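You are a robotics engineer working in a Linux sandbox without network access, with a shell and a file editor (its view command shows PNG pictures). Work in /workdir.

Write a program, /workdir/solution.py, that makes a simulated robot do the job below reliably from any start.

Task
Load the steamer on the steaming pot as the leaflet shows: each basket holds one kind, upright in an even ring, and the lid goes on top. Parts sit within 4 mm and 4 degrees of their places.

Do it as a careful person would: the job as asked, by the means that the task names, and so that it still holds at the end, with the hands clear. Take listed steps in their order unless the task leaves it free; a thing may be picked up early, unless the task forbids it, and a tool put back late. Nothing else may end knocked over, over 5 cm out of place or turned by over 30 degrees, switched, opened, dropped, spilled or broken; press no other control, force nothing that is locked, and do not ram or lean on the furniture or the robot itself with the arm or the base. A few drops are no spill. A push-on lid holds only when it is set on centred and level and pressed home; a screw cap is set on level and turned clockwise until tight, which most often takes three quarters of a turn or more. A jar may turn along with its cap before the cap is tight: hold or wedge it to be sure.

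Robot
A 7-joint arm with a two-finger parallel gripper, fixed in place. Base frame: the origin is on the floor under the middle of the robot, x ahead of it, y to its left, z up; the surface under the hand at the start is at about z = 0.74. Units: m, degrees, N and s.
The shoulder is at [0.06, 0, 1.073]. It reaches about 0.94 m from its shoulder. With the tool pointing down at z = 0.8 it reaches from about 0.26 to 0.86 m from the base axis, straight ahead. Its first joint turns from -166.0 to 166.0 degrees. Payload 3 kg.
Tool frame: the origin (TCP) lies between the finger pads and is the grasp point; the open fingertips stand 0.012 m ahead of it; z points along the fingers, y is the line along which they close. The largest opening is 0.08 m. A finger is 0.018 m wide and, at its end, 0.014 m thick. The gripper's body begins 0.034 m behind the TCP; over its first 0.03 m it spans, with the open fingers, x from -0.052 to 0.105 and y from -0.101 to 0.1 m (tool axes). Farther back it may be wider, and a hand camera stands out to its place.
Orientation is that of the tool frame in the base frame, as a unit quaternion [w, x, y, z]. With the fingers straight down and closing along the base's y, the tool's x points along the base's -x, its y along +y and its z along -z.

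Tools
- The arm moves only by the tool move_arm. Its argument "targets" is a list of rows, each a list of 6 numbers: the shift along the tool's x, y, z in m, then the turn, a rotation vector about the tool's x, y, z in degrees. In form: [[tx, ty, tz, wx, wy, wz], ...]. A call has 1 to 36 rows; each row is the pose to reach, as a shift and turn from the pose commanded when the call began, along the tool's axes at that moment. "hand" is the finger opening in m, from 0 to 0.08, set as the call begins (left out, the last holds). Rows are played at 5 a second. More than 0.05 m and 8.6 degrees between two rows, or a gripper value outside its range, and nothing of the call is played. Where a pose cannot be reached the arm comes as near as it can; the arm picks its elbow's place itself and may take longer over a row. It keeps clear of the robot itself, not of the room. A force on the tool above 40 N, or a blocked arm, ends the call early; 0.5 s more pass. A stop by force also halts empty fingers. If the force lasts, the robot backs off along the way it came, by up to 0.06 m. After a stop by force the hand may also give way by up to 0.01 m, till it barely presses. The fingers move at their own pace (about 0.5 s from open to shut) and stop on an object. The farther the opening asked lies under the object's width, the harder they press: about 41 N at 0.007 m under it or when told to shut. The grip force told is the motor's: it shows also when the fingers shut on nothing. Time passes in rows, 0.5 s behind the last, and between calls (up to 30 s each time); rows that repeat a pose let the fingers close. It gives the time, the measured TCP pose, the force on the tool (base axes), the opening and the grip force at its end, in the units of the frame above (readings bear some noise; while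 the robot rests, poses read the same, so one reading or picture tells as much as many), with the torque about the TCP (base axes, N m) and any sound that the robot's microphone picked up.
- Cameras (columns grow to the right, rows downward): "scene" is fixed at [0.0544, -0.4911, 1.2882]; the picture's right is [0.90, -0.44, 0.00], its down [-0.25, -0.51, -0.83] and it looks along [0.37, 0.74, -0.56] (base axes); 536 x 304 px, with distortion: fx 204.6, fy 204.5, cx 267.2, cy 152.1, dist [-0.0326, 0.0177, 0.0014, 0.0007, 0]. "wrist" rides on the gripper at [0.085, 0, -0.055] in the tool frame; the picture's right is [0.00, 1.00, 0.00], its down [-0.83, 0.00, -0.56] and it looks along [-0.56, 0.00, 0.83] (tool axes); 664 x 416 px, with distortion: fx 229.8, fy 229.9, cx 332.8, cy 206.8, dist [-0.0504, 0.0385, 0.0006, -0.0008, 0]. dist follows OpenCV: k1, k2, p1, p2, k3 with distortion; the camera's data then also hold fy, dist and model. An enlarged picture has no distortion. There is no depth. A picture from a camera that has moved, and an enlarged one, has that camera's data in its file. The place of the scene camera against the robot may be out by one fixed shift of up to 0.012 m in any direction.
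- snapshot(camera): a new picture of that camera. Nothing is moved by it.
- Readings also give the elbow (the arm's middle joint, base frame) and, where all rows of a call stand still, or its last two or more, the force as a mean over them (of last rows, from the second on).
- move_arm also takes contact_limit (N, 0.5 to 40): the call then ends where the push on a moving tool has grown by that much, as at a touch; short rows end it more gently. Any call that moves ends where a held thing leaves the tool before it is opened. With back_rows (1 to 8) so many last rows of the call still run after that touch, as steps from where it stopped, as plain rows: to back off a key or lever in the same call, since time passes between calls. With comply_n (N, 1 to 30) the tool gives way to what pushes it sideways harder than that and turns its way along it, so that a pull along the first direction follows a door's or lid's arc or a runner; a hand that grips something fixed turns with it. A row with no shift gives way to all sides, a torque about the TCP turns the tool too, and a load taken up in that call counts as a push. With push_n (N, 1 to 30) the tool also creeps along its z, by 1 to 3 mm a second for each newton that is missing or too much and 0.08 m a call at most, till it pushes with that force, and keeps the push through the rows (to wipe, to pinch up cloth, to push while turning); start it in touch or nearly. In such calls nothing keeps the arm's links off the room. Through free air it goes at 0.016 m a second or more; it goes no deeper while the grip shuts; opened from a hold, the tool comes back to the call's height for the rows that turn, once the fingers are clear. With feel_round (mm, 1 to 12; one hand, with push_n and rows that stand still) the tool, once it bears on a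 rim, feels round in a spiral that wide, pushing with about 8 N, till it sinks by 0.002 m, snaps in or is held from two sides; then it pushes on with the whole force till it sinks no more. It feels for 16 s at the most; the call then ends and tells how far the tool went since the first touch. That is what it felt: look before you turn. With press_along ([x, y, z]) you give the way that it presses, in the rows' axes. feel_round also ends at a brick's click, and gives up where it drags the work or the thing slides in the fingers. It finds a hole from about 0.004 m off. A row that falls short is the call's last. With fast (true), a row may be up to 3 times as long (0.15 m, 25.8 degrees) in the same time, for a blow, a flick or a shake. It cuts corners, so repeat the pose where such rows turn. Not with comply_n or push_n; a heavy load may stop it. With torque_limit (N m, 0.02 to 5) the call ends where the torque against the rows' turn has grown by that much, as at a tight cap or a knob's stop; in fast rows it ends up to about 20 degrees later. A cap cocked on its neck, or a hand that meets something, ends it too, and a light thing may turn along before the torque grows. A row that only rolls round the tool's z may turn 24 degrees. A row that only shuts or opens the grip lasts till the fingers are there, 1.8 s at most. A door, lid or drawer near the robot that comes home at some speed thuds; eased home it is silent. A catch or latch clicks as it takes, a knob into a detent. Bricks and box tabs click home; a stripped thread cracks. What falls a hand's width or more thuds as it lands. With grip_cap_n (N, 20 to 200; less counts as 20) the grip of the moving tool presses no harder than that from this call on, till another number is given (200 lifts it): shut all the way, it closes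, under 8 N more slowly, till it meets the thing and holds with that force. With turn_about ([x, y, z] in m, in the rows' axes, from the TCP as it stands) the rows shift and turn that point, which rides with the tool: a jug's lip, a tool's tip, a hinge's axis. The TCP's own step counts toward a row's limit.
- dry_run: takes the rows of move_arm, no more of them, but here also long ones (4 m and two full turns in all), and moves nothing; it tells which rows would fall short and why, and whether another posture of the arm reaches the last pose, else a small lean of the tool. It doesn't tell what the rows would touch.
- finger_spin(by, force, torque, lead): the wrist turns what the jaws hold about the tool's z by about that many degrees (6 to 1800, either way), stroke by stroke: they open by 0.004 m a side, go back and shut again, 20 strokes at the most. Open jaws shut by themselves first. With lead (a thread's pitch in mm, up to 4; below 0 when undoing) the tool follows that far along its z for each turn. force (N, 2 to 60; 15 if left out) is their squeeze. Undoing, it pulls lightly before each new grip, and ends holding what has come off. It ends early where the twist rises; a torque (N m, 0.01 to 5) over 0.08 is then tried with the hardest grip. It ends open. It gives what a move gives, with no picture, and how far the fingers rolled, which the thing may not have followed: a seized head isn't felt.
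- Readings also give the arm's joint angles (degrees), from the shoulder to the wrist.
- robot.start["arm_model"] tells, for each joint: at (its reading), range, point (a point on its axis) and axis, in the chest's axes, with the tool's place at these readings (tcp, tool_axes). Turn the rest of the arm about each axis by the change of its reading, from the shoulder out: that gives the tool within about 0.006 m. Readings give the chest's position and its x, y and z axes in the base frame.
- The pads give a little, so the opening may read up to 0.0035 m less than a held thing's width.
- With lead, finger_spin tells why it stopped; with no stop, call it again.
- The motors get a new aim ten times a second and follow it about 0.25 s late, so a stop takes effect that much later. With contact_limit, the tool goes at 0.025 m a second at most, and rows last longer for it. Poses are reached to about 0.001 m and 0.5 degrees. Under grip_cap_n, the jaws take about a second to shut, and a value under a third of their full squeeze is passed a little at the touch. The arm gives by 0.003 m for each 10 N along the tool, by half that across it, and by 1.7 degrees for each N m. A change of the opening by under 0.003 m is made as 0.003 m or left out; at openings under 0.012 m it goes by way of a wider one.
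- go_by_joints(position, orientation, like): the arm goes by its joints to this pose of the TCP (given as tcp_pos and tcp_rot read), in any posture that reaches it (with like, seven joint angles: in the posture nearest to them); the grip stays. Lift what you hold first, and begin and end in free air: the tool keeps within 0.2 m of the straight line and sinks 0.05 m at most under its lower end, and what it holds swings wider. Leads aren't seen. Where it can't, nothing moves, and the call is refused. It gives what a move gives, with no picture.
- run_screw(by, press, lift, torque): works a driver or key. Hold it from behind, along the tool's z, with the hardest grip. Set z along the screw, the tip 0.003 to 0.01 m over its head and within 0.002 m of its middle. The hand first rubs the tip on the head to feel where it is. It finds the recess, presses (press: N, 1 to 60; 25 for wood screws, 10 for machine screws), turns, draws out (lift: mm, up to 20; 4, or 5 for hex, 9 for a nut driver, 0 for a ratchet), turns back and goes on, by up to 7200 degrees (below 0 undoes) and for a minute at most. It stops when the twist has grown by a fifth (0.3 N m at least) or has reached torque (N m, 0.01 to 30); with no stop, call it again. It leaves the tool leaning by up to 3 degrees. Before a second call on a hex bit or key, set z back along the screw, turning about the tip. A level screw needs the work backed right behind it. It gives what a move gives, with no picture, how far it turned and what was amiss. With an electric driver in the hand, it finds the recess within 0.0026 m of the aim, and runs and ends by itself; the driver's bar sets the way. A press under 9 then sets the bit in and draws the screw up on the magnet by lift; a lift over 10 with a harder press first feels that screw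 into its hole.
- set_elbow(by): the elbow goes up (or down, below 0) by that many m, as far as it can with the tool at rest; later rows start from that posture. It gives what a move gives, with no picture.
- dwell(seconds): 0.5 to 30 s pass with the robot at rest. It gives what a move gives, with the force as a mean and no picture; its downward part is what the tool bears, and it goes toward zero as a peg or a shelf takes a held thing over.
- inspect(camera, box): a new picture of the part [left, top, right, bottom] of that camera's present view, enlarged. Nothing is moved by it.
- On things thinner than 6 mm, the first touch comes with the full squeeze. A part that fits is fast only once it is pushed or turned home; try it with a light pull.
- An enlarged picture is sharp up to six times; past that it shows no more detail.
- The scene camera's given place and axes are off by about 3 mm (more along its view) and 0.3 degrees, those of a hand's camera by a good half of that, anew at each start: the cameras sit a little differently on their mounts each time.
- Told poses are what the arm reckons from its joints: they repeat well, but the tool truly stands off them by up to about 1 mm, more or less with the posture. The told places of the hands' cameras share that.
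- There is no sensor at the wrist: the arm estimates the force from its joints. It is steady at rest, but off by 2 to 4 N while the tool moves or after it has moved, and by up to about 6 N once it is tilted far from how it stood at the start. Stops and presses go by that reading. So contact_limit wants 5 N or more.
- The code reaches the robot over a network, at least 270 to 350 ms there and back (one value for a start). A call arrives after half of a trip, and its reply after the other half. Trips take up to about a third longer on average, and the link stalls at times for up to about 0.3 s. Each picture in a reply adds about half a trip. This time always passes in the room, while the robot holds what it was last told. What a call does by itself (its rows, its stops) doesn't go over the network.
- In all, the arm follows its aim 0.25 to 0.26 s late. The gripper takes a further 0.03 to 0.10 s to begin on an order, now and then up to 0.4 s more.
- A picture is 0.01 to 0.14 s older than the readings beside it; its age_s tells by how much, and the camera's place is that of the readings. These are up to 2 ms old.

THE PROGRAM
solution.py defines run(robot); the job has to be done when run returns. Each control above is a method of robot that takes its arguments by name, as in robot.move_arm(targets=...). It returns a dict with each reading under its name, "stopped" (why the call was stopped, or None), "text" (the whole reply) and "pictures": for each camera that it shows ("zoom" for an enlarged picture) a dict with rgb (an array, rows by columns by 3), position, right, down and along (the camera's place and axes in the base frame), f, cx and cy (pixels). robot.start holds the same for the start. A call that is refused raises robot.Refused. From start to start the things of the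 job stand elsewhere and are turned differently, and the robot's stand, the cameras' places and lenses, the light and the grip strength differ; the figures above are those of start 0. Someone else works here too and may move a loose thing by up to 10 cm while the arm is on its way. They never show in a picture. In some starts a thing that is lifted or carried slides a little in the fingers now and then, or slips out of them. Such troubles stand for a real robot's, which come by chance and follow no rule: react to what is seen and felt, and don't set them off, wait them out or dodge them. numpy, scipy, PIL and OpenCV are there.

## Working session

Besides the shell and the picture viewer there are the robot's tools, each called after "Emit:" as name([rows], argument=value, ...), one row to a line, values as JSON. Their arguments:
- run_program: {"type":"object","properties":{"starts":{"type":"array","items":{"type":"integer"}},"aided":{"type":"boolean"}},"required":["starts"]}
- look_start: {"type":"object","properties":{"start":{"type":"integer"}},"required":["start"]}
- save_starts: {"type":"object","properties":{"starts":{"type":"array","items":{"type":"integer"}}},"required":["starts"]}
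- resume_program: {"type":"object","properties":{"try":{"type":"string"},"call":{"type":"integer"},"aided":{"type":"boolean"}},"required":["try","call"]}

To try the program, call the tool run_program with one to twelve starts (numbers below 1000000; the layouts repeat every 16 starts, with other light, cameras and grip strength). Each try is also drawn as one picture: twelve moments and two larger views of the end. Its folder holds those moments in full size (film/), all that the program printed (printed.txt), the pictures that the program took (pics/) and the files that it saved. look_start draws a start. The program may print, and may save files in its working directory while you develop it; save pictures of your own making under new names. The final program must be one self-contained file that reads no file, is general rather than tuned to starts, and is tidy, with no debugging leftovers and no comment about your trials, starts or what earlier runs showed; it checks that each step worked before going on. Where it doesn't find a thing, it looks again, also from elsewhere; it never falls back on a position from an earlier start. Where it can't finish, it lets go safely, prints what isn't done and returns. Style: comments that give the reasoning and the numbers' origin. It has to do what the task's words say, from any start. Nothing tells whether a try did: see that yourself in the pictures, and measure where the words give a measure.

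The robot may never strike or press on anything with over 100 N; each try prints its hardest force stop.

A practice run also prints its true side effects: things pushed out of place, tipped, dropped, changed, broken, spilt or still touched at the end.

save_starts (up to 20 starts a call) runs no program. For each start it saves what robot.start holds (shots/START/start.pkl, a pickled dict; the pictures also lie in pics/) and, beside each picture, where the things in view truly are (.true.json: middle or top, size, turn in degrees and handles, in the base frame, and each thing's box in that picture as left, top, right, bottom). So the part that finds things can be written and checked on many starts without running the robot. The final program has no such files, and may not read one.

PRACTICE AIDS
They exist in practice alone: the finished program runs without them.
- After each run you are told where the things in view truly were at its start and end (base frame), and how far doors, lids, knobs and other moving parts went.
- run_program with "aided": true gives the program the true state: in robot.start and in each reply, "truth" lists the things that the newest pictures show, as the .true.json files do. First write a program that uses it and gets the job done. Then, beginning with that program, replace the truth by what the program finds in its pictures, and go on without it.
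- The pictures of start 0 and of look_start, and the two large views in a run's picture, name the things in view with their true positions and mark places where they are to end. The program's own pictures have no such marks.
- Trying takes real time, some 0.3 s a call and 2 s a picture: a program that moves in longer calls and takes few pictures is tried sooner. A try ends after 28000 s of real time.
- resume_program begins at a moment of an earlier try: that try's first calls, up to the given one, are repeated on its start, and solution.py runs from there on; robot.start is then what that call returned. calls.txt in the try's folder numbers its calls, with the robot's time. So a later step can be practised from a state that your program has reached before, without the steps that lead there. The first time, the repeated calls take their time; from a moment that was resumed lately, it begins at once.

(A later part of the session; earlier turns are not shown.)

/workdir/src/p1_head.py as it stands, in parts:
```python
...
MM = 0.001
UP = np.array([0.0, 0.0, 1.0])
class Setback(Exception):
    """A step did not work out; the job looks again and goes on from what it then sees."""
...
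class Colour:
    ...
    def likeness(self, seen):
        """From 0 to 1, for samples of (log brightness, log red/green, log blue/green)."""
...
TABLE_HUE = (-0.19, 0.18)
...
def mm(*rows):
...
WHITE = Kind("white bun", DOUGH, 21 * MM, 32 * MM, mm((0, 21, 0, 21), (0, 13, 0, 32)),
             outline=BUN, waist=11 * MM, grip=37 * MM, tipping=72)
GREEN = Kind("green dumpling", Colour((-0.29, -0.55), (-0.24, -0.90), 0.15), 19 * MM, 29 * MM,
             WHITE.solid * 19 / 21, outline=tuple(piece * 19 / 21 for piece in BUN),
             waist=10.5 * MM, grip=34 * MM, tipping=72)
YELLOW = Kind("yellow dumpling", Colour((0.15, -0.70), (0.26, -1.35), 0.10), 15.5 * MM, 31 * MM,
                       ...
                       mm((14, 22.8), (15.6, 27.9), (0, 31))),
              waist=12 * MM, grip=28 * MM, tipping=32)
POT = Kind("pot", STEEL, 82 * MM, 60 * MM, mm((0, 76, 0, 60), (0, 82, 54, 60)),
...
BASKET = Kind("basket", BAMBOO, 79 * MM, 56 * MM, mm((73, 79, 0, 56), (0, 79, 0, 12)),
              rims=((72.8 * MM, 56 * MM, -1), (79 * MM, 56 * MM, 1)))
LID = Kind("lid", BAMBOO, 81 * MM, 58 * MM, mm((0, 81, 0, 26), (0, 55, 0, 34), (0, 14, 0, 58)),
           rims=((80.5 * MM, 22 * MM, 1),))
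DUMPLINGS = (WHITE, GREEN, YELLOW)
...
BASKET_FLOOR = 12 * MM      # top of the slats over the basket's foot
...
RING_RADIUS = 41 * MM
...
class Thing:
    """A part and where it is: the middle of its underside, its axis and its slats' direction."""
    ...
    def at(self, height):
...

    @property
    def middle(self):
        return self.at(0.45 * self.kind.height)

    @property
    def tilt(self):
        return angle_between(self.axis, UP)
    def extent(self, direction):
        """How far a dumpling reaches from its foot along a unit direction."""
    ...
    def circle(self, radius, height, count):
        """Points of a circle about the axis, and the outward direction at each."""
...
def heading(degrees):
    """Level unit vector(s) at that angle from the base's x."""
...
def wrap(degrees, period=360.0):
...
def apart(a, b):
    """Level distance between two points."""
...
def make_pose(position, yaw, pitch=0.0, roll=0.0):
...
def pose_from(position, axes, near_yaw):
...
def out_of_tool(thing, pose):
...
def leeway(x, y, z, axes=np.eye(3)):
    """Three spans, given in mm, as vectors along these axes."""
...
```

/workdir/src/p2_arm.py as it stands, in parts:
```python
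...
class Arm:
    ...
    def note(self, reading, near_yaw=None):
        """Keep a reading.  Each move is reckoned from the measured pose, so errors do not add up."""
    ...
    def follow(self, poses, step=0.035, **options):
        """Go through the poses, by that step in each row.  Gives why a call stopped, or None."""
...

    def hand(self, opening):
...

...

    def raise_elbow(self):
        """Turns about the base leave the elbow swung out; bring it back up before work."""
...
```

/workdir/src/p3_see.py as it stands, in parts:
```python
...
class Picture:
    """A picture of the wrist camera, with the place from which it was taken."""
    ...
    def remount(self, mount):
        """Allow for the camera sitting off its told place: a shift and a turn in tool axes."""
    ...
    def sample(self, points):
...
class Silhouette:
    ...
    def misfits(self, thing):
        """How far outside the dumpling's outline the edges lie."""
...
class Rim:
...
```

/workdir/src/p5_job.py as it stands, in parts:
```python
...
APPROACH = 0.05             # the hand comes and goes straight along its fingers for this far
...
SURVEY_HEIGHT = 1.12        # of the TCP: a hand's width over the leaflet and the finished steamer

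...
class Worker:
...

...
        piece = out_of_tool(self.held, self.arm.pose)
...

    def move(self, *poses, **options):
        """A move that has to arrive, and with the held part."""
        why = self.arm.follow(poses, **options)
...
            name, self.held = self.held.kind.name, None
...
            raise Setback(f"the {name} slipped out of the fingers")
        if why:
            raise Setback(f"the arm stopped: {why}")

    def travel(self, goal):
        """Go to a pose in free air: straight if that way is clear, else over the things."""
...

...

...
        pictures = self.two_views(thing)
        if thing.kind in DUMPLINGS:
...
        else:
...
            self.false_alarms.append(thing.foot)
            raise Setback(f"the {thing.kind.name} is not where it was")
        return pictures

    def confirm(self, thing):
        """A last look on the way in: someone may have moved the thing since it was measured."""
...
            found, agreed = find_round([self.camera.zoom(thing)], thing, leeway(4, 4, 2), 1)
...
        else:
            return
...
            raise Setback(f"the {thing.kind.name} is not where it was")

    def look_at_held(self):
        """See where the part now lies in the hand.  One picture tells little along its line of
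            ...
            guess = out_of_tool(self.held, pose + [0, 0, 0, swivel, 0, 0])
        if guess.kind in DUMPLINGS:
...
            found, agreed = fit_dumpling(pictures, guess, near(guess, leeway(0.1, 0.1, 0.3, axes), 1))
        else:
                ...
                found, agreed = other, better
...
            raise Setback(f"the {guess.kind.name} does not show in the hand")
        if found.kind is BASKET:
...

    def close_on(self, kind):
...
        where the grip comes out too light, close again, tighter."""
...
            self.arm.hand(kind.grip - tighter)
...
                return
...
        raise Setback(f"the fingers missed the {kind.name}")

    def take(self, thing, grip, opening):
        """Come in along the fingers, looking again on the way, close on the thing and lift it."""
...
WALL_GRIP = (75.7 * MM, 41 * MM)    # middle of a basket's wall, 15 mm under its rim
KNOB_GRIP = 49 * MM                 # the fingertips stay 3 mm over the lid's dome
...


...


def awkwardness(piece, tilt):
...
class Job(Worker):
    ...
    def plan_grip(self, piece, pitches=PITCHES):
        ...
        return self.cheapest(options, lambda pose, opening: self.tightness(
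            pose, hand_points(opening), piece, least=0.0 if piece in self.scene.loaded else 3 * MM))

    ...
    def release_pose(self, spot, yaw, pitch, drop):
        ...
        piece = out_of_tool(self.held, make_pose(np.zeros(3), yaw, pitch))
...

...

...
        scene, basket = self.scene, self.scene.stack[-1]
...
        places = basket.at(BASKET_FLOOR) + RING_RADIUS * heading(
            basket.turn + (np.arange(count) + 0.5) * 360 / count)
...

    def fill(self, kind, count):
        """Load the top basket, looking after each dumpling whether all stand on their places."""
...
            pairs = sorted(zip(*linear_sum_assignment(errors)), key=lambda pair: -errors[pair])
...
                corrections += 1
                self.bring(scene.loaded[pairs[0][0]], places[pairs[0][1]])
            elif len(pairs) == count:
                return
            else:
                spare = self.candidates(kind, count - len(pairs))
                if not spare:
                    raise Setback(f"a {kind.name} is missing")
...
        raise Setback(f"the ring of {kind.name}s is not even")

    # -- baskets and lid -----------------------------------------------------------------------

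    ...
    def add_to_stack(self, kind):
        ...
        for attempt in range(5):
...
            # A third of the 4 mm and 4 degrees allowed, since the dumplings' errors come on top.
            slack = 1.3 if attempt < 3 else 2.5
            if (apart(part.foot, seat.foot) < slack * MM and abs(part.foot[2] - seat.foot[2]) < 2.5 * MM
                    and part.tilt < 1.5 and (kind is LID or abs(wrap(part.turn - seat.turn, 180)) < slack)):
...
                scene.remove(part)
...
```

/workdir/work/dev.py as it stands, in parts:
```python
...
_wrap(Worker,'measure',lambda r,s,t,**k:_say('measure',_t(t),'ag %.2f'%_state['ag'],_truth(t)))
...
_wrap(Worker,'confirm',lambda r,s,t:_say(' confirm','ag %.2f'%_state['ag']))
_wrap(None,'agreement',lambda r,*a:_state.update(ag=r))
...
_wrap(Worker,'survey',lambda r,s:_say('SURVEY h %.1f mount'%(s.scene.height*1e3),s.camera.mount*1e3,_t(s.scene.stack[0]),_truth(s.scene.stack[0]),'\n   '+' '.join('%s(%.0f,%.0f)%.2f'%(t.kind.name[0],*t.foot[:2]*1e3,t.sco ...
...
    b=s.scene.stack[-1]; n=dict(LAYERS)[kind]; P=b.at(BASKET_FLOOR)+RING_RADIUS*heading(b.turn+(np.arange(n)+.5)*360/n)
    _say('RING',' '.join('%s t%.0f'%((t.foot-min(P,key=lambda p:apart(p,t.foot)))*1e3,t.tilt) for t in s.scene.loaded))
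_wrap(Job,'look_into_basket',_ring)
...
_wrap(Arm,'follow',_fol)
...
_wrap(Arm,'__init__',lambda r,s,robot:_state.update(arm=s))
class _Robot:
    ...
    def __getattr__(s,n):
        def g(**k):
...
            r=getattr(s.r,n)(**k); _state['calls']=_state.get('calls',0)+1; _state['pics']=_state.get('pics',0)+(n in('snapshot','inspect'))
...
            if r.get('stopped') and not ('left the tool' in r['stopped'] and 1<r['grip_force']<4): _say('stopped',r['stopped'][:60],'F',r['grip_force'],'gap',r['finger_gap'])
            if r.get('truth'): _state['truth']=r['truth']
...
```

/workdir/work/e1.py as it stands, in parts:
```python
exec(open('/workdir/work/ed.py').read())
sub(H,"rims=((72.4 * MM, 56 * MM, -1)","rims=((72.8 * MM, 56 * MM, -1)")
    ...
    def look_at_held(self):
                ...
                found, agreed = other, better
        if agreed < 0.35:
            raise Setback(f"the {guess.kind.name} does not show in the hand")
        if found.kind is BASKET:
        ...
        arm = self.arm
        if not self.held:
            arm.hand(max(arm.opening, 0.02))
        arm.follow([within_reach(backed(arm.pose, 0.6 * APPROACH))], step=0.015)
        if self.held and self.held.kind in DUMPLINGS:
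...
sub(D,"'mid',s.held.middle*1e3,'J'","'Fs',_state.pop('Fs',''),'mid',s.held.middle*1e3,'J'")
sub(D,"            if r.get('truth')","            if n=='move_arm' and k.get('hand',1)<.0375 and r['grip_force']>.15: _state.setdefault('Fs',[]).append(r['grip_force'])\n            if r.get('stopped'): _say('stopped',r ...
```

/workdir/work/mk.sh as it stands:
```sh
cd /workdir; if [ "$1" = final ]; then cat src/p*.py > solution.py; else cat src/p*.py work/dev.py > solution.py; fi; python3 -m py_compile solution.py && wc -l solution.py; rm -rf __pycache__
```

```bash
cd /workdir && cat > /tmp/e2.py <<'E'
exec(open('/workdir/work/ed.py').read())
sub(H,'grip=36.5 * MM','grip=37 * MM')
sub(H,'grip=33.5 * MM','grip=34 * MM')
sub(H,'grip=27.5 * MM','grip=28 * MM')
between(A,'    def hand(self, opening):','    def raise_elbow','''    def hand(self, opening):
        """Set the opening.  The jaws can pass their aim for a moment: by 7 mm at full strength,
        which dents a dumpling, but by only 3 mm under the lowest cap.  So the cap is lifted only
        to shut them on a basket or the lid."""
        self.note(self.robot.move_arm(targets=[[0.0] * 6], hand=float(min(opening, 0.08)),
                                      grip_cap_n=20 if opening > 0 else 200))

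    def settle(self):
        self.note(self.robot.dwell(seconds=0.5))

''')
sub(A,'''    @property
    def holding(self):
        """Fingers that stop at a set opening press only if something is there; fingers told to
        shut press anyway, but a basket's wall keeps them 5 mm apart."""
        return self.reading["grip_force"] > 0.5 and self.opening > 2.5 * MM
''','''    @property
    def squeeze(self):
        """The force on what is between the fingers.  Fingers shut on nothing press too, but a
        basket's wall keeps them 5 mm apart."""
        return self.reading["grip_force"] if self.opening > 2.5 * MM else 0.0
''')
between(J,'    def move(self, *poses','    def travel(','''    def still_held(self):
        """A dumpling's light grip can read as none, so then the camera has the last word."""
        if self.arm.squeeze > 0.6 or self.held.kind not in DUMPLINGS:
            return self.arm.squeeze > 0.6
        piece = out_of_tool(self.held, self.arm.pose)
        seen = self.camera.zoom(piece).sample(piece.circle(0.4 * piece.kind.radius, piece.kind.waist, 12)[0])
        return piece.kind.colour.likeness(seen).mean() > 0.2

    def move(self, *poses, **options):
        """A move that has to arrive, and with the held part."""
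        why = self.arm.follow(poses, **options)
        if self.held and not self.still_held():
            name, self.held = self.held.kind.name, None
            self.arm.hand(max(self.arm.opening + 8 * MM, 0.02))
            raise Setback(f"the {name} slipped out of the fingers")
        if why:
            raise Setback(f"the arm stopped: {why}")

''')
between(J,'    def accept(self','    def look_at_held','''    def fit_lying(self, pictures, piece):
        """Take a dumpling's pose from the pictures, if they bear it out; gives how well they do."""
        found, agreed = find_dumpling(self.scene.singled_out(pictures, piece), piece,
                                      self.scene.ground_under(piece))
        if agreed > CREDIBLE:
            piece.foot, piece.axis = found.foot, found.axis
        return agreed

    def measure(self, thing):
        """Measure a thing from close by; gives the pictures."""
        pictures = self.two_views(thing)
        if thing.kind in DUMPLINGS:
            agreed = self.fit_lying(pictures, thing)
        else:
            on_table = thing.foot[2] < self.scene.height + 0.01
            found, agreed = (find_round(pictures, thing, leeway(35, 35, 3), 1) if on_table
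                             else find_round(pictures, thing, leeway(12, 12, 8), 7))
            if agreed > CREDIBLE:
                # What shows within 1.5 degrees of level rests on something level.
                rim = thing.kind.rims[0][1]
                thing.axis = found.axis if found.tilt > 1.5 else UP
                thing.foot = found.at(rim) - rim * thing.axis
        if agreed <= CREDIBLE:
            self.false_alarms.append(thing.foot)
            raise Setback(f"the {thing.kind.name} is not where it was")
        return pictures

    def confirm(self, thing):
        """A last look on the way in: someone may have moved the thing since it was measured."""
        if thing.kind not in DUMPLINGS:
            found, agreed = find_round([self.camera.zoom(thing)], thing, leeway(4, 4, 2), 1)
        elif self.scene.share_seen(self.camera.eye(self.arm.pose), thing) > 0.6:
            found, agreed = fit_dumpling(self.scene.singled_out([self.camera.zoom(thing)], thing),
                                         thing, near(thing, leeway(1, 1, 0.5), 2))
        else:
            return
        if agreed < CREDIBLE or apart(found.middle, thing.middle) > 4 * MM:
            raise Setback(f"the {thing.kind.name} is not where it was")

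''')
sub(J,'''SURVEY_HEIGHT = 1.12 ''','''CREDIBLE = 0.4              # share of a part's edges that must suit a pose; a true one gets 0.6 to 1
SURVEY_HEIGHT = 1.12 ''')
sub(J,'''        if guess.kind in DUMPLINGS:
            found, agreed = fit_dumpling(pictures, guess, near(guess, leeway(0.1''','''        if guess.kind in DUMPLINGS:
            pictures = self.scene.singled_out(pictures, guess)
            found, agreed = fit_dumpling(pictures, guess, near(guess, leeway(0.1''')
sub(J,'        if agreed < 0.35:\n','        if agreed < CREDIBLE:\n')
between(J,'    def close_on(','    def take(self','''    def close_on(self, kind):
        """A dumpling is pressed by about 1 N for each mm, and the jaws' own play is half a mm:
        where the grip comes out too light, close again, tighter."""
        for tighter in mm(0, 1, 2):
            self.arm.hand(kind.grip - tighter)
            self.arm.settle()
            if self.arm.squeeze > 1.2:
                return
            self.arm.hand(max(kind.grip + 7 * MM, 0.02))
        raise Setback(f"the fingers missed the {kind.name}")

''')
sub(J,'least=1.5 * MM if piece in','least=0.0 if piece in')
sub(J,'''        lowest = piece.foot[2] - piece.extent(-UP)
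        return make_pose(spot + drop * UP - [*piece.middle[:2], lowest], yaw, pitch)''','''        return make_pose(spot + drop * UP - [*piece.middle[:2], piece.lowest], yaw, pitch)''')
between(J,'    def look_into_basket','    # -- baskets and lid','''    def look_into_basket(self, kind, count):
        """Measure the top basket's dumplings; gives its places, and how far each is from each."""
        scene, basket = self.scene, self.scene.stack[-1]
        pictures = self.measure(basket)
        places = basket.at(BASKET_FLOOR) + RING_RADIUS * heading(
            basket.turn + (np.arange(count) + 0.5) * 360 / count)
        scene.loaded = dumplings_in(basket, kind, pictures)
        doubtful = [piece for piece in scene.loaded if self.fit_lying(pictures, piece) < 0.55
                    or misplacement(piece, places).min() > RING_SLACK]
        for piece in doubtful:
            if self.fit_lying(self.two_views(piece), piece) <= CREDIBLE:
                scene.remove(piece)
        return places, np.reshape([misplacement(piece, places) for piece in scene.loaded], (-1, count))

    def fill(self, kind, count):
        """Load the top basket, looking after each dumpling whether all stand on their places."""
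        scene, corrections = self.scene, 0
        for _ in range(count + 6):
            places, errors = self.look_into_basket(kind, count)
            pairs = sorted(zip(*linear_sum_assignment(errors)), key=lambda pair: -errors[pair])
            # A ring that keeps needing help is given a little more slack.
            if pairs and errors[pairs[0]] > RING_SLACK * (1 if corrections < 2 else 1.5):
                corrections += 1
                self.bring(scene.loaded[pairs[0][0]], places[pairs[0][1]])
            elif len(pairs) == count:
                return
            else:
                spare = self.candidates(kind, count - len(pairs))
                if not spare:
                    raise Setback(f"a {kind.name} is missing")
                free = places[min(set(range(count)) - {place for _, place in pairs})]
                self.bring(min(spare, key=lambda piece: apart(piece.foot, free)), free)
        raise Setback(f"the ring of {kind.name}s is not even")

''')
sub(J,'''KNOB_GRIP = 49 * MM                 # the fingertips stay 3 mm over the lid's dome

''','''KNOB_GRIP = 49 * MM                 # the fingertips stay 3 mm over the lid's dome
RING_SLACK = 2 * MM                 # half of what is allowed; the basket's own error comes on top


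def misplacement(piece, places):
    """How far a dumpling is from each place.  A degree of tilt counts as a mm, and heights are
    measured to 2.5 mm."""
    off = piece.foot - places
    return (np.linalg.norm(off[:, :2], axis=1) + np.maximum(np.abs(off[:, 2]) - 2.5 * MM, 0)
            + piece.tilt * MM)

''')
sub(J,'''            self.measure(part)
''','''            pictures = self.measure(part)
            if kind is BASKET:
                part.turn = slat_direction(pictures, part)[0]
''')
sub(J,'''                part.axis, part.turn = UP, seat.turn + wrap(part.turn - seat.turn, 180)''','''                part.turn = seat.turn + wrap(part.turn - seat.turn, 180)''')
sub(J,'and part.tilt < 2 and','and part.tilt < 1.5 and')
sub(J,'''        if not self.held:
            arm.hand(max(arm.opening, 0.02))
''','')
sub('work/dev.py',"def _ring(r,s,kind):","def _ring(r,s,kind,n):")
sub('work/dev.py',"_wrap(Worker,'confirm'","_wrap(Worker,'fit_lying',lambda r,s,p,t:r<.55 and _say(' fit_lying ag %.2f'%r,_t(t)))\n_wrap(Worker,'confirm'")
sub('work/dev.py',"'%s t%.0f'%((t.foot-min(P,key=lambda p:apart(p,t.foot)))*1e3,t.tilt)","'%s t%.0f'%((t.foot-min(P,key=lambda p:apart(p,t.foot)))*1e3,t.tilt)")
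sub('work/dev.py',"if n=='move_arm' and k.get('hand',1)<.0375 and r['grip_force']>.15: _state.setdefault('Fs',[]).append(r['grip_force'])","if n=='dwell' or n=='move_arm' and k.get('hand',1)<.0375 and r['grip_force']>.15: _state.setdefault('Fs',[]).append(r['grip_force'])")
sub('work/dev.py',"if r.get('stopped'): _say","if r.get('stopped') and not ('left the tool' in r['stopped'] and 1<r['grip_force']<4): _say")
sub('work/dev.py',"_wrap(Setback,'__init__',lambda r,s,*a:_say('SETBACK',*a,'ag %.2f'%_state.get('ag',0)))","""def _sb(r,s,*a):
    _say('SETBACK',*a,'ag %.2f'%_state.get('ag',0)); _state['sb']=_state.get('sb',0)+1
    if _state['sb']>5: raise RuntimeError('too many setbacks')
_wrap(Setback,'__init__',_sb)""")
sub('work/dev.py',"            r=getattr(s.r,n)(**k);","            if _state.get('calls',0)>900: raise RuntimeError('too many calls')\n            r=getattr(s.r,n)(**k);")
E
python3 /tmp/e2.py && sh work/mk.sh && cat > work/t14.py <<'E'
exec(open('/workdir/work/r.py').read())
L=pickle.load(open('/workdir/runs/008_start1/log.pkl','rb'))
log=L[0] if isinstance(L,tuple) else L
print(type(L),len(log),[ (k,type(v)) for k,v in log[4].items()] if isinstance(log[4],dict) else [type(x) for x in log[4]])
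E
python3 work/t14.py
```

```text
1887 solution.py
<class 'list'> 9 [('tag', <class 'str'>), ('pic', <class 'dict'>), ('truth', <class 'list'>), ('tcp', <class 'list'>), ('rot', <class 'list'>)]
```

```bash
cd /workdir && cat > work/t14.py <<'E'
exec(open('/workdir/work/r.py').read())
log=pickle.load(open('/workdir/runs/008_start1/log.pkl','rb'))
ims=[]
for i in range(3,9):
    l=log[i]; T=[t for t in l['truth'] if 'lid' in t['name']]
    print(i,l['tag'],np.shape(l['pic']['rgb']),np.round(l['pic']['position'],3),T and (T[0]['centre'],T[0].get('size')))
    if not T: continue
    P=Picture(l['pic'],np.zeros(6)); t=Thing(LID,np.r_[T[0]['centre'][:2],0.74],UP)
    im=draw(np.array(l['pic']['rgb'],np.uint8),P,t); ims.append(im[:,:,::-1])
grid(ims,2,760,480)
E
python3 work/t14.py
```

```text
3 yellow (306, 536, 3) [ 0.23 -0.65  1.29] []
4 lid (415, 664, 3) [0.26 0.44 0.96] []
5 lid (415, 664, 3) [0.42 0.31 0.96] []
6 lid (415, 664, 3) [0.47 0.47 0.99] []
7 held (416, 664, 3) [0.32 0.4  0.84] []
8 lidside (306, 536, 3) [ 0.23 -0.65  1.29] []Traceback (most recent call last):
  File "/workdir/work/t14.py", line 10, in <module>
    grid(ims,2,760,480)
    ~~~~^^^^^^^^^^^^^^^
  File "/workdir/work/pv.py", line 10, in grid
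    cv2.imwrite(path,np.vstack([np.hstack(ims[i:i+cols]) for i in range(0,len(ims),cols)]))
                     ~~~~~~~~~^^^^^^^^^^^^^^^^^^^^^^^^^^^^^^^^^^^^^^^^^^^^^^^^^^^^^^^^^^^^
    return _nx.concatenate(arrs, 0, dtype=dtype, casting=casting)
           ~~~~~~~~~~~~~~~^^^^^^^^^^^^^^^^^^^^^^^^^^^^^^^^^^^^^^^
ValueError: need at least one array to concatenate
```

View /workdir/work/a.png

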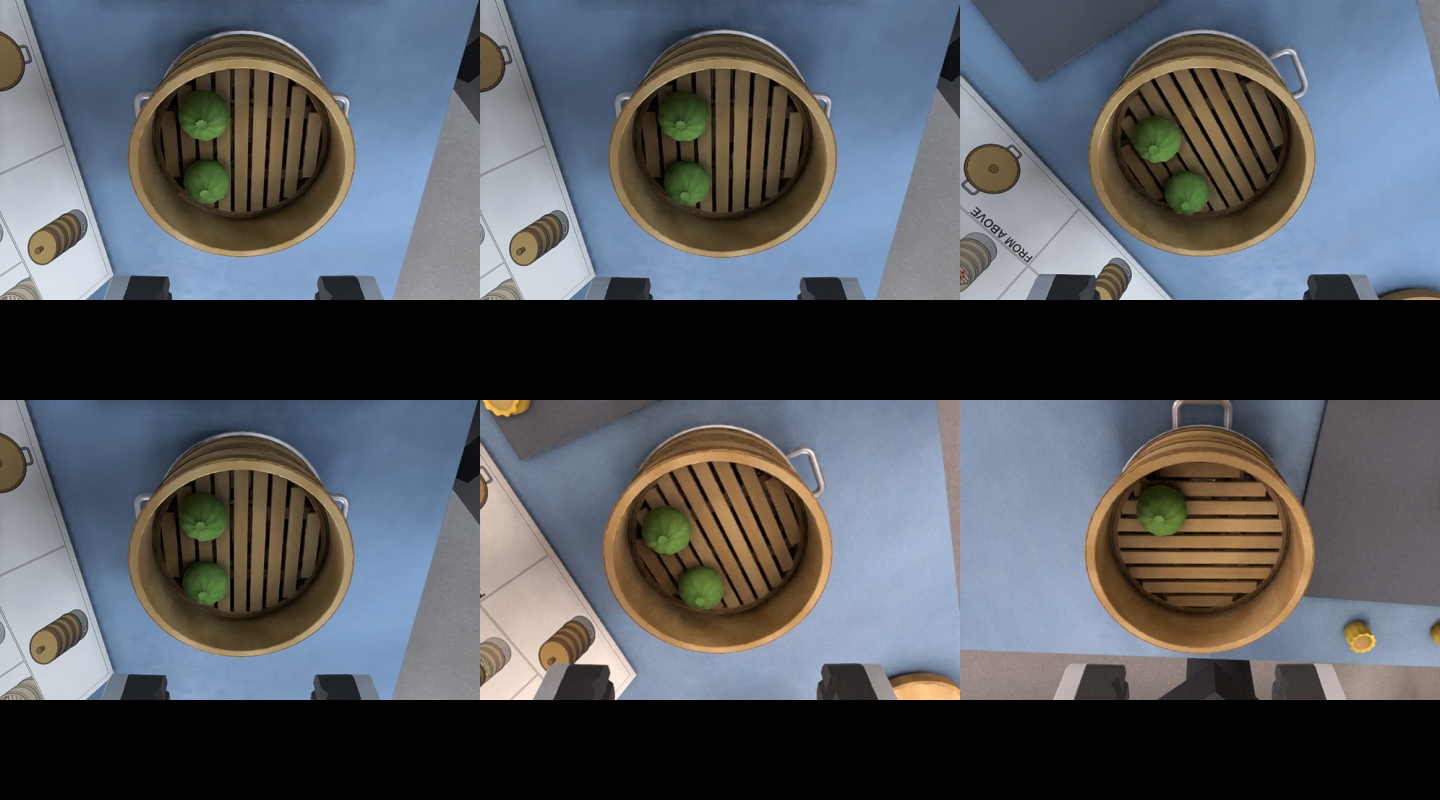

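```bash
cd /workdir && cat > work/t14.py <<'E'
exec(open('/workdir/work/r.py').read())
log=pickle.load(open('/workdir/runs/008_start1/log.pkl','rb'))
ims=[np.array(log[i]['pic']['rgb'],np.uint8)[:,:,::-1] for i in (4,5,6,7,8)]
print(log[7]['tcp'],[t['name'] for t in log[4]['truth']])
grid(ims,2,760,480)
E
python3 work/t14.py; grep -l lid shots/*/*.true.json shots/*/pics/*.true.json 2>/dev/null | head -3
```

```text
[0.3951, 0.4435, 0.7839] ['steaming pot', 'bamboo basket', 'white bun', 'white bun', 'white bun', 'white bun', 'bamboo basket', 'round green dumpling', 'round green dumpling', 'round green dumpling', 'round green dumpling', 'bamboo basket', 'open yellow dumpling', 'open yellow dumpling', 'open yellow dumpling', 'open yellow dumpling']
```

View /workdir/work/a.png

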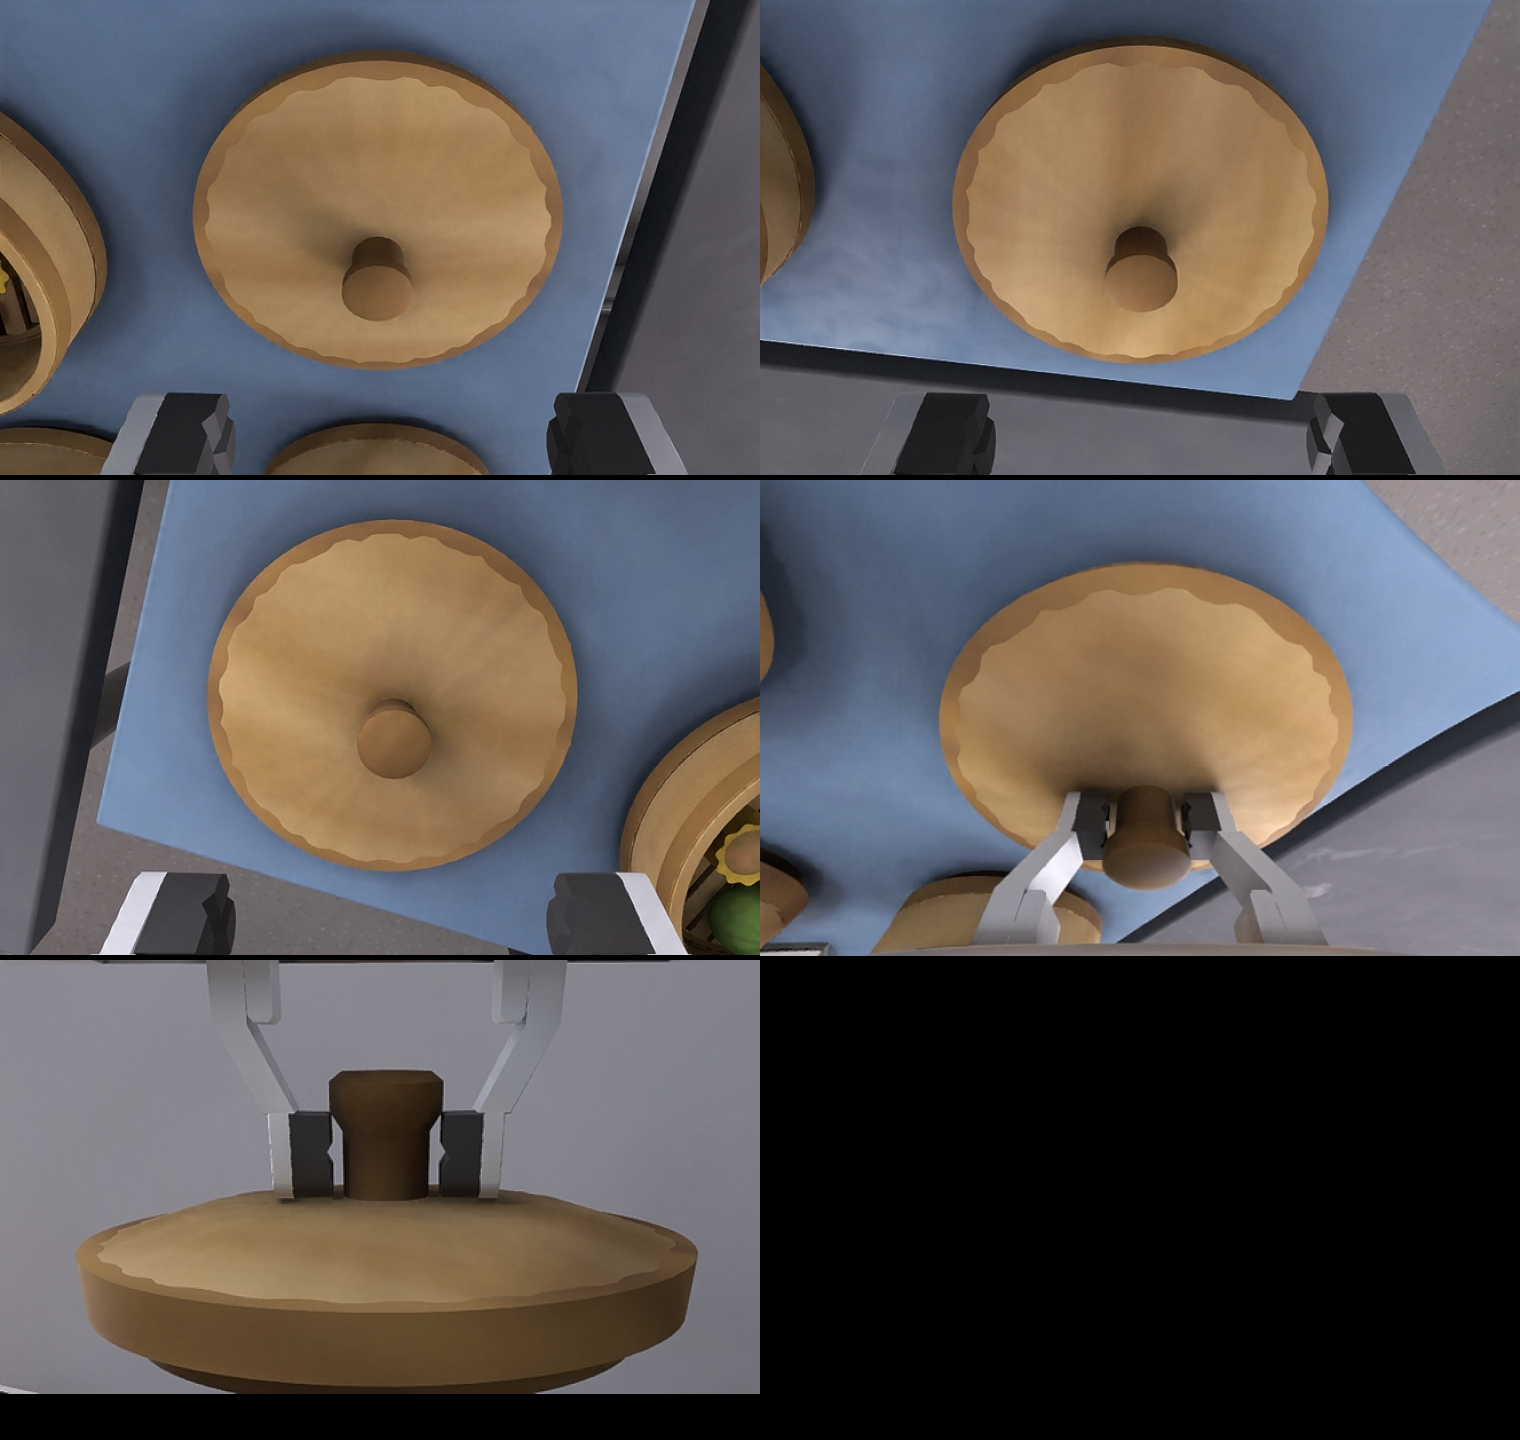

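```bash
cd /workdir && cat > work/t14.py <<'E'
exec(open('/workdir/work/r.py').read())
log=pickle.load(open('/workdir/runs/008_start1/log.pkl','rb'))
def pose(l):
    w,x,y,z=l['rot']; return pose_from(l['tcp'],Rotation.from_quat([x,y,z,w]).as_matrix(),0)
pics=[Picture(log[i]['pic'],pose(log[i])) for i in (4,5,6,7)]
t=np.vstack([table_pixels(p) for p in pics]); cast=np.r_[0,np.median(t[:,1:],0)-TABLE_HUE].astype(np.float32)
for p in pics: p.colours-=cast
# mount from the pot pictures of run 010 at the same start
lg,things=load(1); pp=[l['P'] for l in lg if l['tag'].startswith('pot')]
print(len(pp),set(l['tag'] for l in lg))
pot=truth_thing([t for t in things if 'pot' in t['name']][0])
mount,f,ag=calibrate(pp,pot); print(mount*1e3,(f.foot-pot.foot)*1e3,ag)
for p in pics: p.remount(mount)
for r in (78,79,79.5,80,80.5,81,82):
    K=replace(LID,rims=((r*MM,22*MM,1),))
    g=Thing(K,np.array([.395,.4435,.74]),UP)
    a,ag=find_round(pics[:3],g,leeway(10,10,6),1); es=[Rim(p,a,K.rims[0],2.5*MM) for p in pics[:3]]
    b,ag2=find_round(pics[3:],a,leeway(2,2,4),1)
    print(r,a.foot*1e3,'%.1f %.2f'%(a.tilt,ag),[np.round(np.median(e.misfits(a))*1e3,2) for e in es],b.foot*1e3,'%.1f %.2f'%(b.tilt,ag2))
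E
python3 work/t14.py
```

```text
Traceback (most recent call last):
  File "/workdir/work/t14.py", line 9, in <module>
    lg,things=load(1); pp=[l['P'] for l in lg if l['tag'].startswith('pot')]
                                                 ^^^^^^^^^^^^^^^^^^^
AttributeError: 'tuple' object has no attribute 'startswith'
```

```bash
cd /workdir && sed -i "s/if l\['tag'\].startswith('pot')/if 'pot' in str(l['tag'])/; s/print(len(pp),set(l\['tag'\] for l in lg))/print(len(pp))/" work/t14.py && python3 work/t14.py
```

```text
6
[-1.94 -0.93  2.43  1.87  1.65  1.38] [ 1.54 -0.92  0.47] 0.975
78 [397.9  438.62 742.07] 1.4 0.57 [np.float64(-0.12), np.float64(0.37), np.float64(0.13)] [395.47 441.43 741.2 ] 1.3 0.59
79 [397.58 439.41 740.96] 0.6 0.68 [np.float64(0.13), np.float64(0.13), np.float64(0.13)] [395.92 443.12 740.15] 0.4 0.78
79.5 [397.38 439.78 740.31] 0.2 0.93 [np.float64(0.13), np.float64(0.12), np.float64(0.13)] [396.28 443.54 739.67] 0.2 0.79
80 [397.38 439.91 739.66] 0.1 0.97 [np.float64(-0.12), np.float64(-0.12), np.float64(-0.12)] [396.74 443.86 739.18] 0.2 0.79
80.5 [397.2  440.18 738.99] 0.5 0.78 [np.float64(-0.12), np.float64(-0.12), np.float64(-0.12)] [397.14 444.19 738.67] 0.2 0.78
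81 [396.79 439.51 738.11] 1.4 0.83 [np.float64(-0.12), np.float64(0.13), np.float64(-0.13)] [397.59 443.68 738.08] 1.0 0.70
82 [397.51 440.34 737.09] 0.3 0.50 [np.float64(-0.12), np.float64(-0.12), np.float64(-0.12)] [398.49 444.91 737.25] 0.2 0.79
```

```bash
cd /workdir && sed -i 's/rims=((80.5 \* MM, 22 \* MM, 1),))/rims=((80 * MM, 22 * MM, 1),))/' src/p1_head.py && sh work/mk.sh
```

```text
1887 solution.py
```

Emit:
run_program(starts=[2,4], aided=true)

```text
start 2: the program ran to its end; ended at 1338 s after 686 calls; force stops 0; side effects: st basket1 is still touched; picture: runs/017_start2/film.png
truly, at the start (base frame, m): steaming pot middle [0.346, 0.449, 0.77], turned -43.0 degrees; bamboo basket middle [0.253, 0.666, 0.768], turned -48.0 degrees; white bun middle [0.319, 0.217, 0.756], turned -160.0 degrees; white bun middle [0.449, 0.265, 0.766], turned -85.0 degrees; white bun middle [0.506, 0.362, 0.766], turned 23.0 degrees; white bun middle [0.481, 0.193, 0.766], turned -109.0 degrees; bamboo basket middle [0.131, 0.816, 0.768], turned 42.0 degrees; round green dumpling middle [0.633, 0.206, 0.764], turned -104.0 degrees; round green dumpling middle [0.189, 0.358, 0.754], turned 44.0 degrees; round green dumpling middle [0.76, 0.226, 0.754], turned -146.0 degrees; round green dumpling middle [0.528, 0.124, 0.764], turned 60.0 degrees; bamboo basket middle [0.126, 0.517, 0.768], turned 32.0 degrees; open yellow dumpling middle [0.556, 0.424, 0.765], turned -90.0 degrees; open yellow dumpling middle [0.402, 0.326, 0.765], turned -84.0 degrees; open yellow dumpling middle [0.694, 0.302, 0.765], turned 57.0 degrees; open yellow dumpling middle [0.378, 0.179, 0.755], turned 156.0 degrees
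truly, at the end (base frame, m): steaming pot middle [0.346, 0.449, 0.77], turned -43.0 degrees; bamboo basket middle [0.346, 0.45, 0.868], turned -43.0 degrees; bamboo basket middle [0.347, 0.451, 0.916], turned -43.0 degrees; round green dumpling middle [0.387, 0.452, 0.867], turned 44.0 degrees; round green dumpling middle [0.348, 0.409, 0.867], turned 15.0 degrees; bamboo basket middle [0.347, 0.449, 0.82], turned -43.0 degrees; open yellow dumpling middle [0.556, 0.424, 0.765], turned -90.0 degrees; open yellow dumpling middle [0.551, 0.272, 0.765], turned -79.0 degrees; open yellow dumpling middle [0.694, 0.302, 0.765], turned 57.0 degrees; open yellow dumpling middle [0.378, 0.179, 0.755], turned 156.0 degrees; open yellow dumpling middle [0.464, 0.1, 0.755], turned -49.0 degrees; bamboo lid middle [-0.049, 0.648, 0.769], turned -51.0 degrees; square board middle [0.534, 0.291, 0.745], turned -47.0 degrees; leaflet middle [0.57, 0.642, 0.873], turned -47.0 degrees; long sleeve middle [0.822, 0.133, 0.803], turned -45.0 degrees; peg board middle [0.841, 0.113, 0.755], turned -45.0 degrees
At the ring of 4 white buns: a white bun will not stand up; looking again.
At the ring of 5 yellow dumplings: the arm stopped: stopped in row 5: the arm was blocked (forearm on something outside); the commanded pose is now the measured one; looking again.
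At the ring of 5 yellow dumplings: the arm stopped: stopped in row 6: the arm was blocked (forearm on something outside); the commanded pose is now the measured one; looking again.
At the ring of 5 yellow dumplings: the arm stopped: stopped in row 6: the arm was blocked (forearm on something outside); the commanded pose is now the measured one; looking again.
At the ring of 5 yellow dumplings: the arm stopped: stopped in row 5: the arm was blocked (forearm on something outside); the commanded pose is now the measured one; looking again.
*a,**k); return r
  File "solution.py", line 1528, in take
    self.move(grip, step=0.01, contact_limit=10)
    ~~~~~~~~~^^^^^^^^^^^^^^^^^^^^^^^^^^^^^^^^^^^
  File "solution.py", line 1319, in move
    raise Setback(f"the arm stopped: {why}")
          ~~~~~~~^^^^^^^^^^^^^^^^^^^^^^^^^^^
  File "solution.py", line 1846, in g
    r=f(*a,**k); after(r,*a,**k); return r
                 ~~~~~^^^^^^^^^^
  File "solution.py", line 1868, in _sb
    if _state['sb']>5: raise RuntimeError('too many setbacks')
                       ^^^^^^^^^^^^^^^^^^^^^^^^^^^^^^^^^^^^^^^
RuntimeError: too many setbacks

real 1078

start 4: the program ran to its end; ended at 1063 s after 556 calls; force stops 0; side effects: none; picture: runs/017_start4/film.png
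truly, at the start (base frame, m): steaming pot middle [0.321, 0.399, 0.77], turned -46.0 degrees; bamboo basket middle [0.243, 0.593, 0.768], turned -48.0 degrees; white bun middle [0.48, 0.275, 0.766], turned -102.0 degrees; white bun middle [0.41, 0.057, 0.756], turned -23.0 degrees; white bun middle [0.261, 0.219, 0.756], turned -43.0 degrees; white bun middle [0.37, 0.112, 0.756], turned -57.0 degrees; bamboo basket middle [0.181, 0.852, 0.768], turned 25.0 degrees; round green dumpling middle [0.62, 0.252, 0.764], turned 94.0 degrees; round green dumpling middle [0.556, 0.318, 0.764], turned 80.0 degrees; round green dumpling middle [0.358, 0.192, 0.764], turned -138.0 degrees; round green dumpling middle [0.182, 0.324, 0.754], turned -52.0 degrees; bamboo basket middle [0.075, 0.482, 0.768], turned 34.0 degrees; open yellow dumpling middle [0.673, 0.434, 0.755], turned 30.0 degrees; open yellow dumpling middle [0.452, 0.108, 0.765], turned -50.0 degrees; open yellow dumpling middle [0.543, 0.184, 0.765], turned 170.0 degrees; open yellow dumpling middle [0.313, 0.141, 0.755], turned 67.0 degrees
truly, at the end (base frame, m): steaming pot middle [0.321, 0.399, 0.77], turned -46.0 degrees; bamboo basket middle [0.321, 0.399, 0.82], turned -46.0 degrees; bamboo basket middle [0.322, 0.4, 0.916], turned -46.0 degrees; bamboo basket middle [0.321, 0.4, 0.868], turned -47.0 degrees; bamboo lid middle [0.321, 0.4, 0.965], turned 20.0 degrees; square board middle [0.491, 0.23, 0.745], turned -45.0 degrees; leaflet middle [0.495, 0.64, 0.873], turned -42.0 degrees
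The steamer is loaded.
real 881
```

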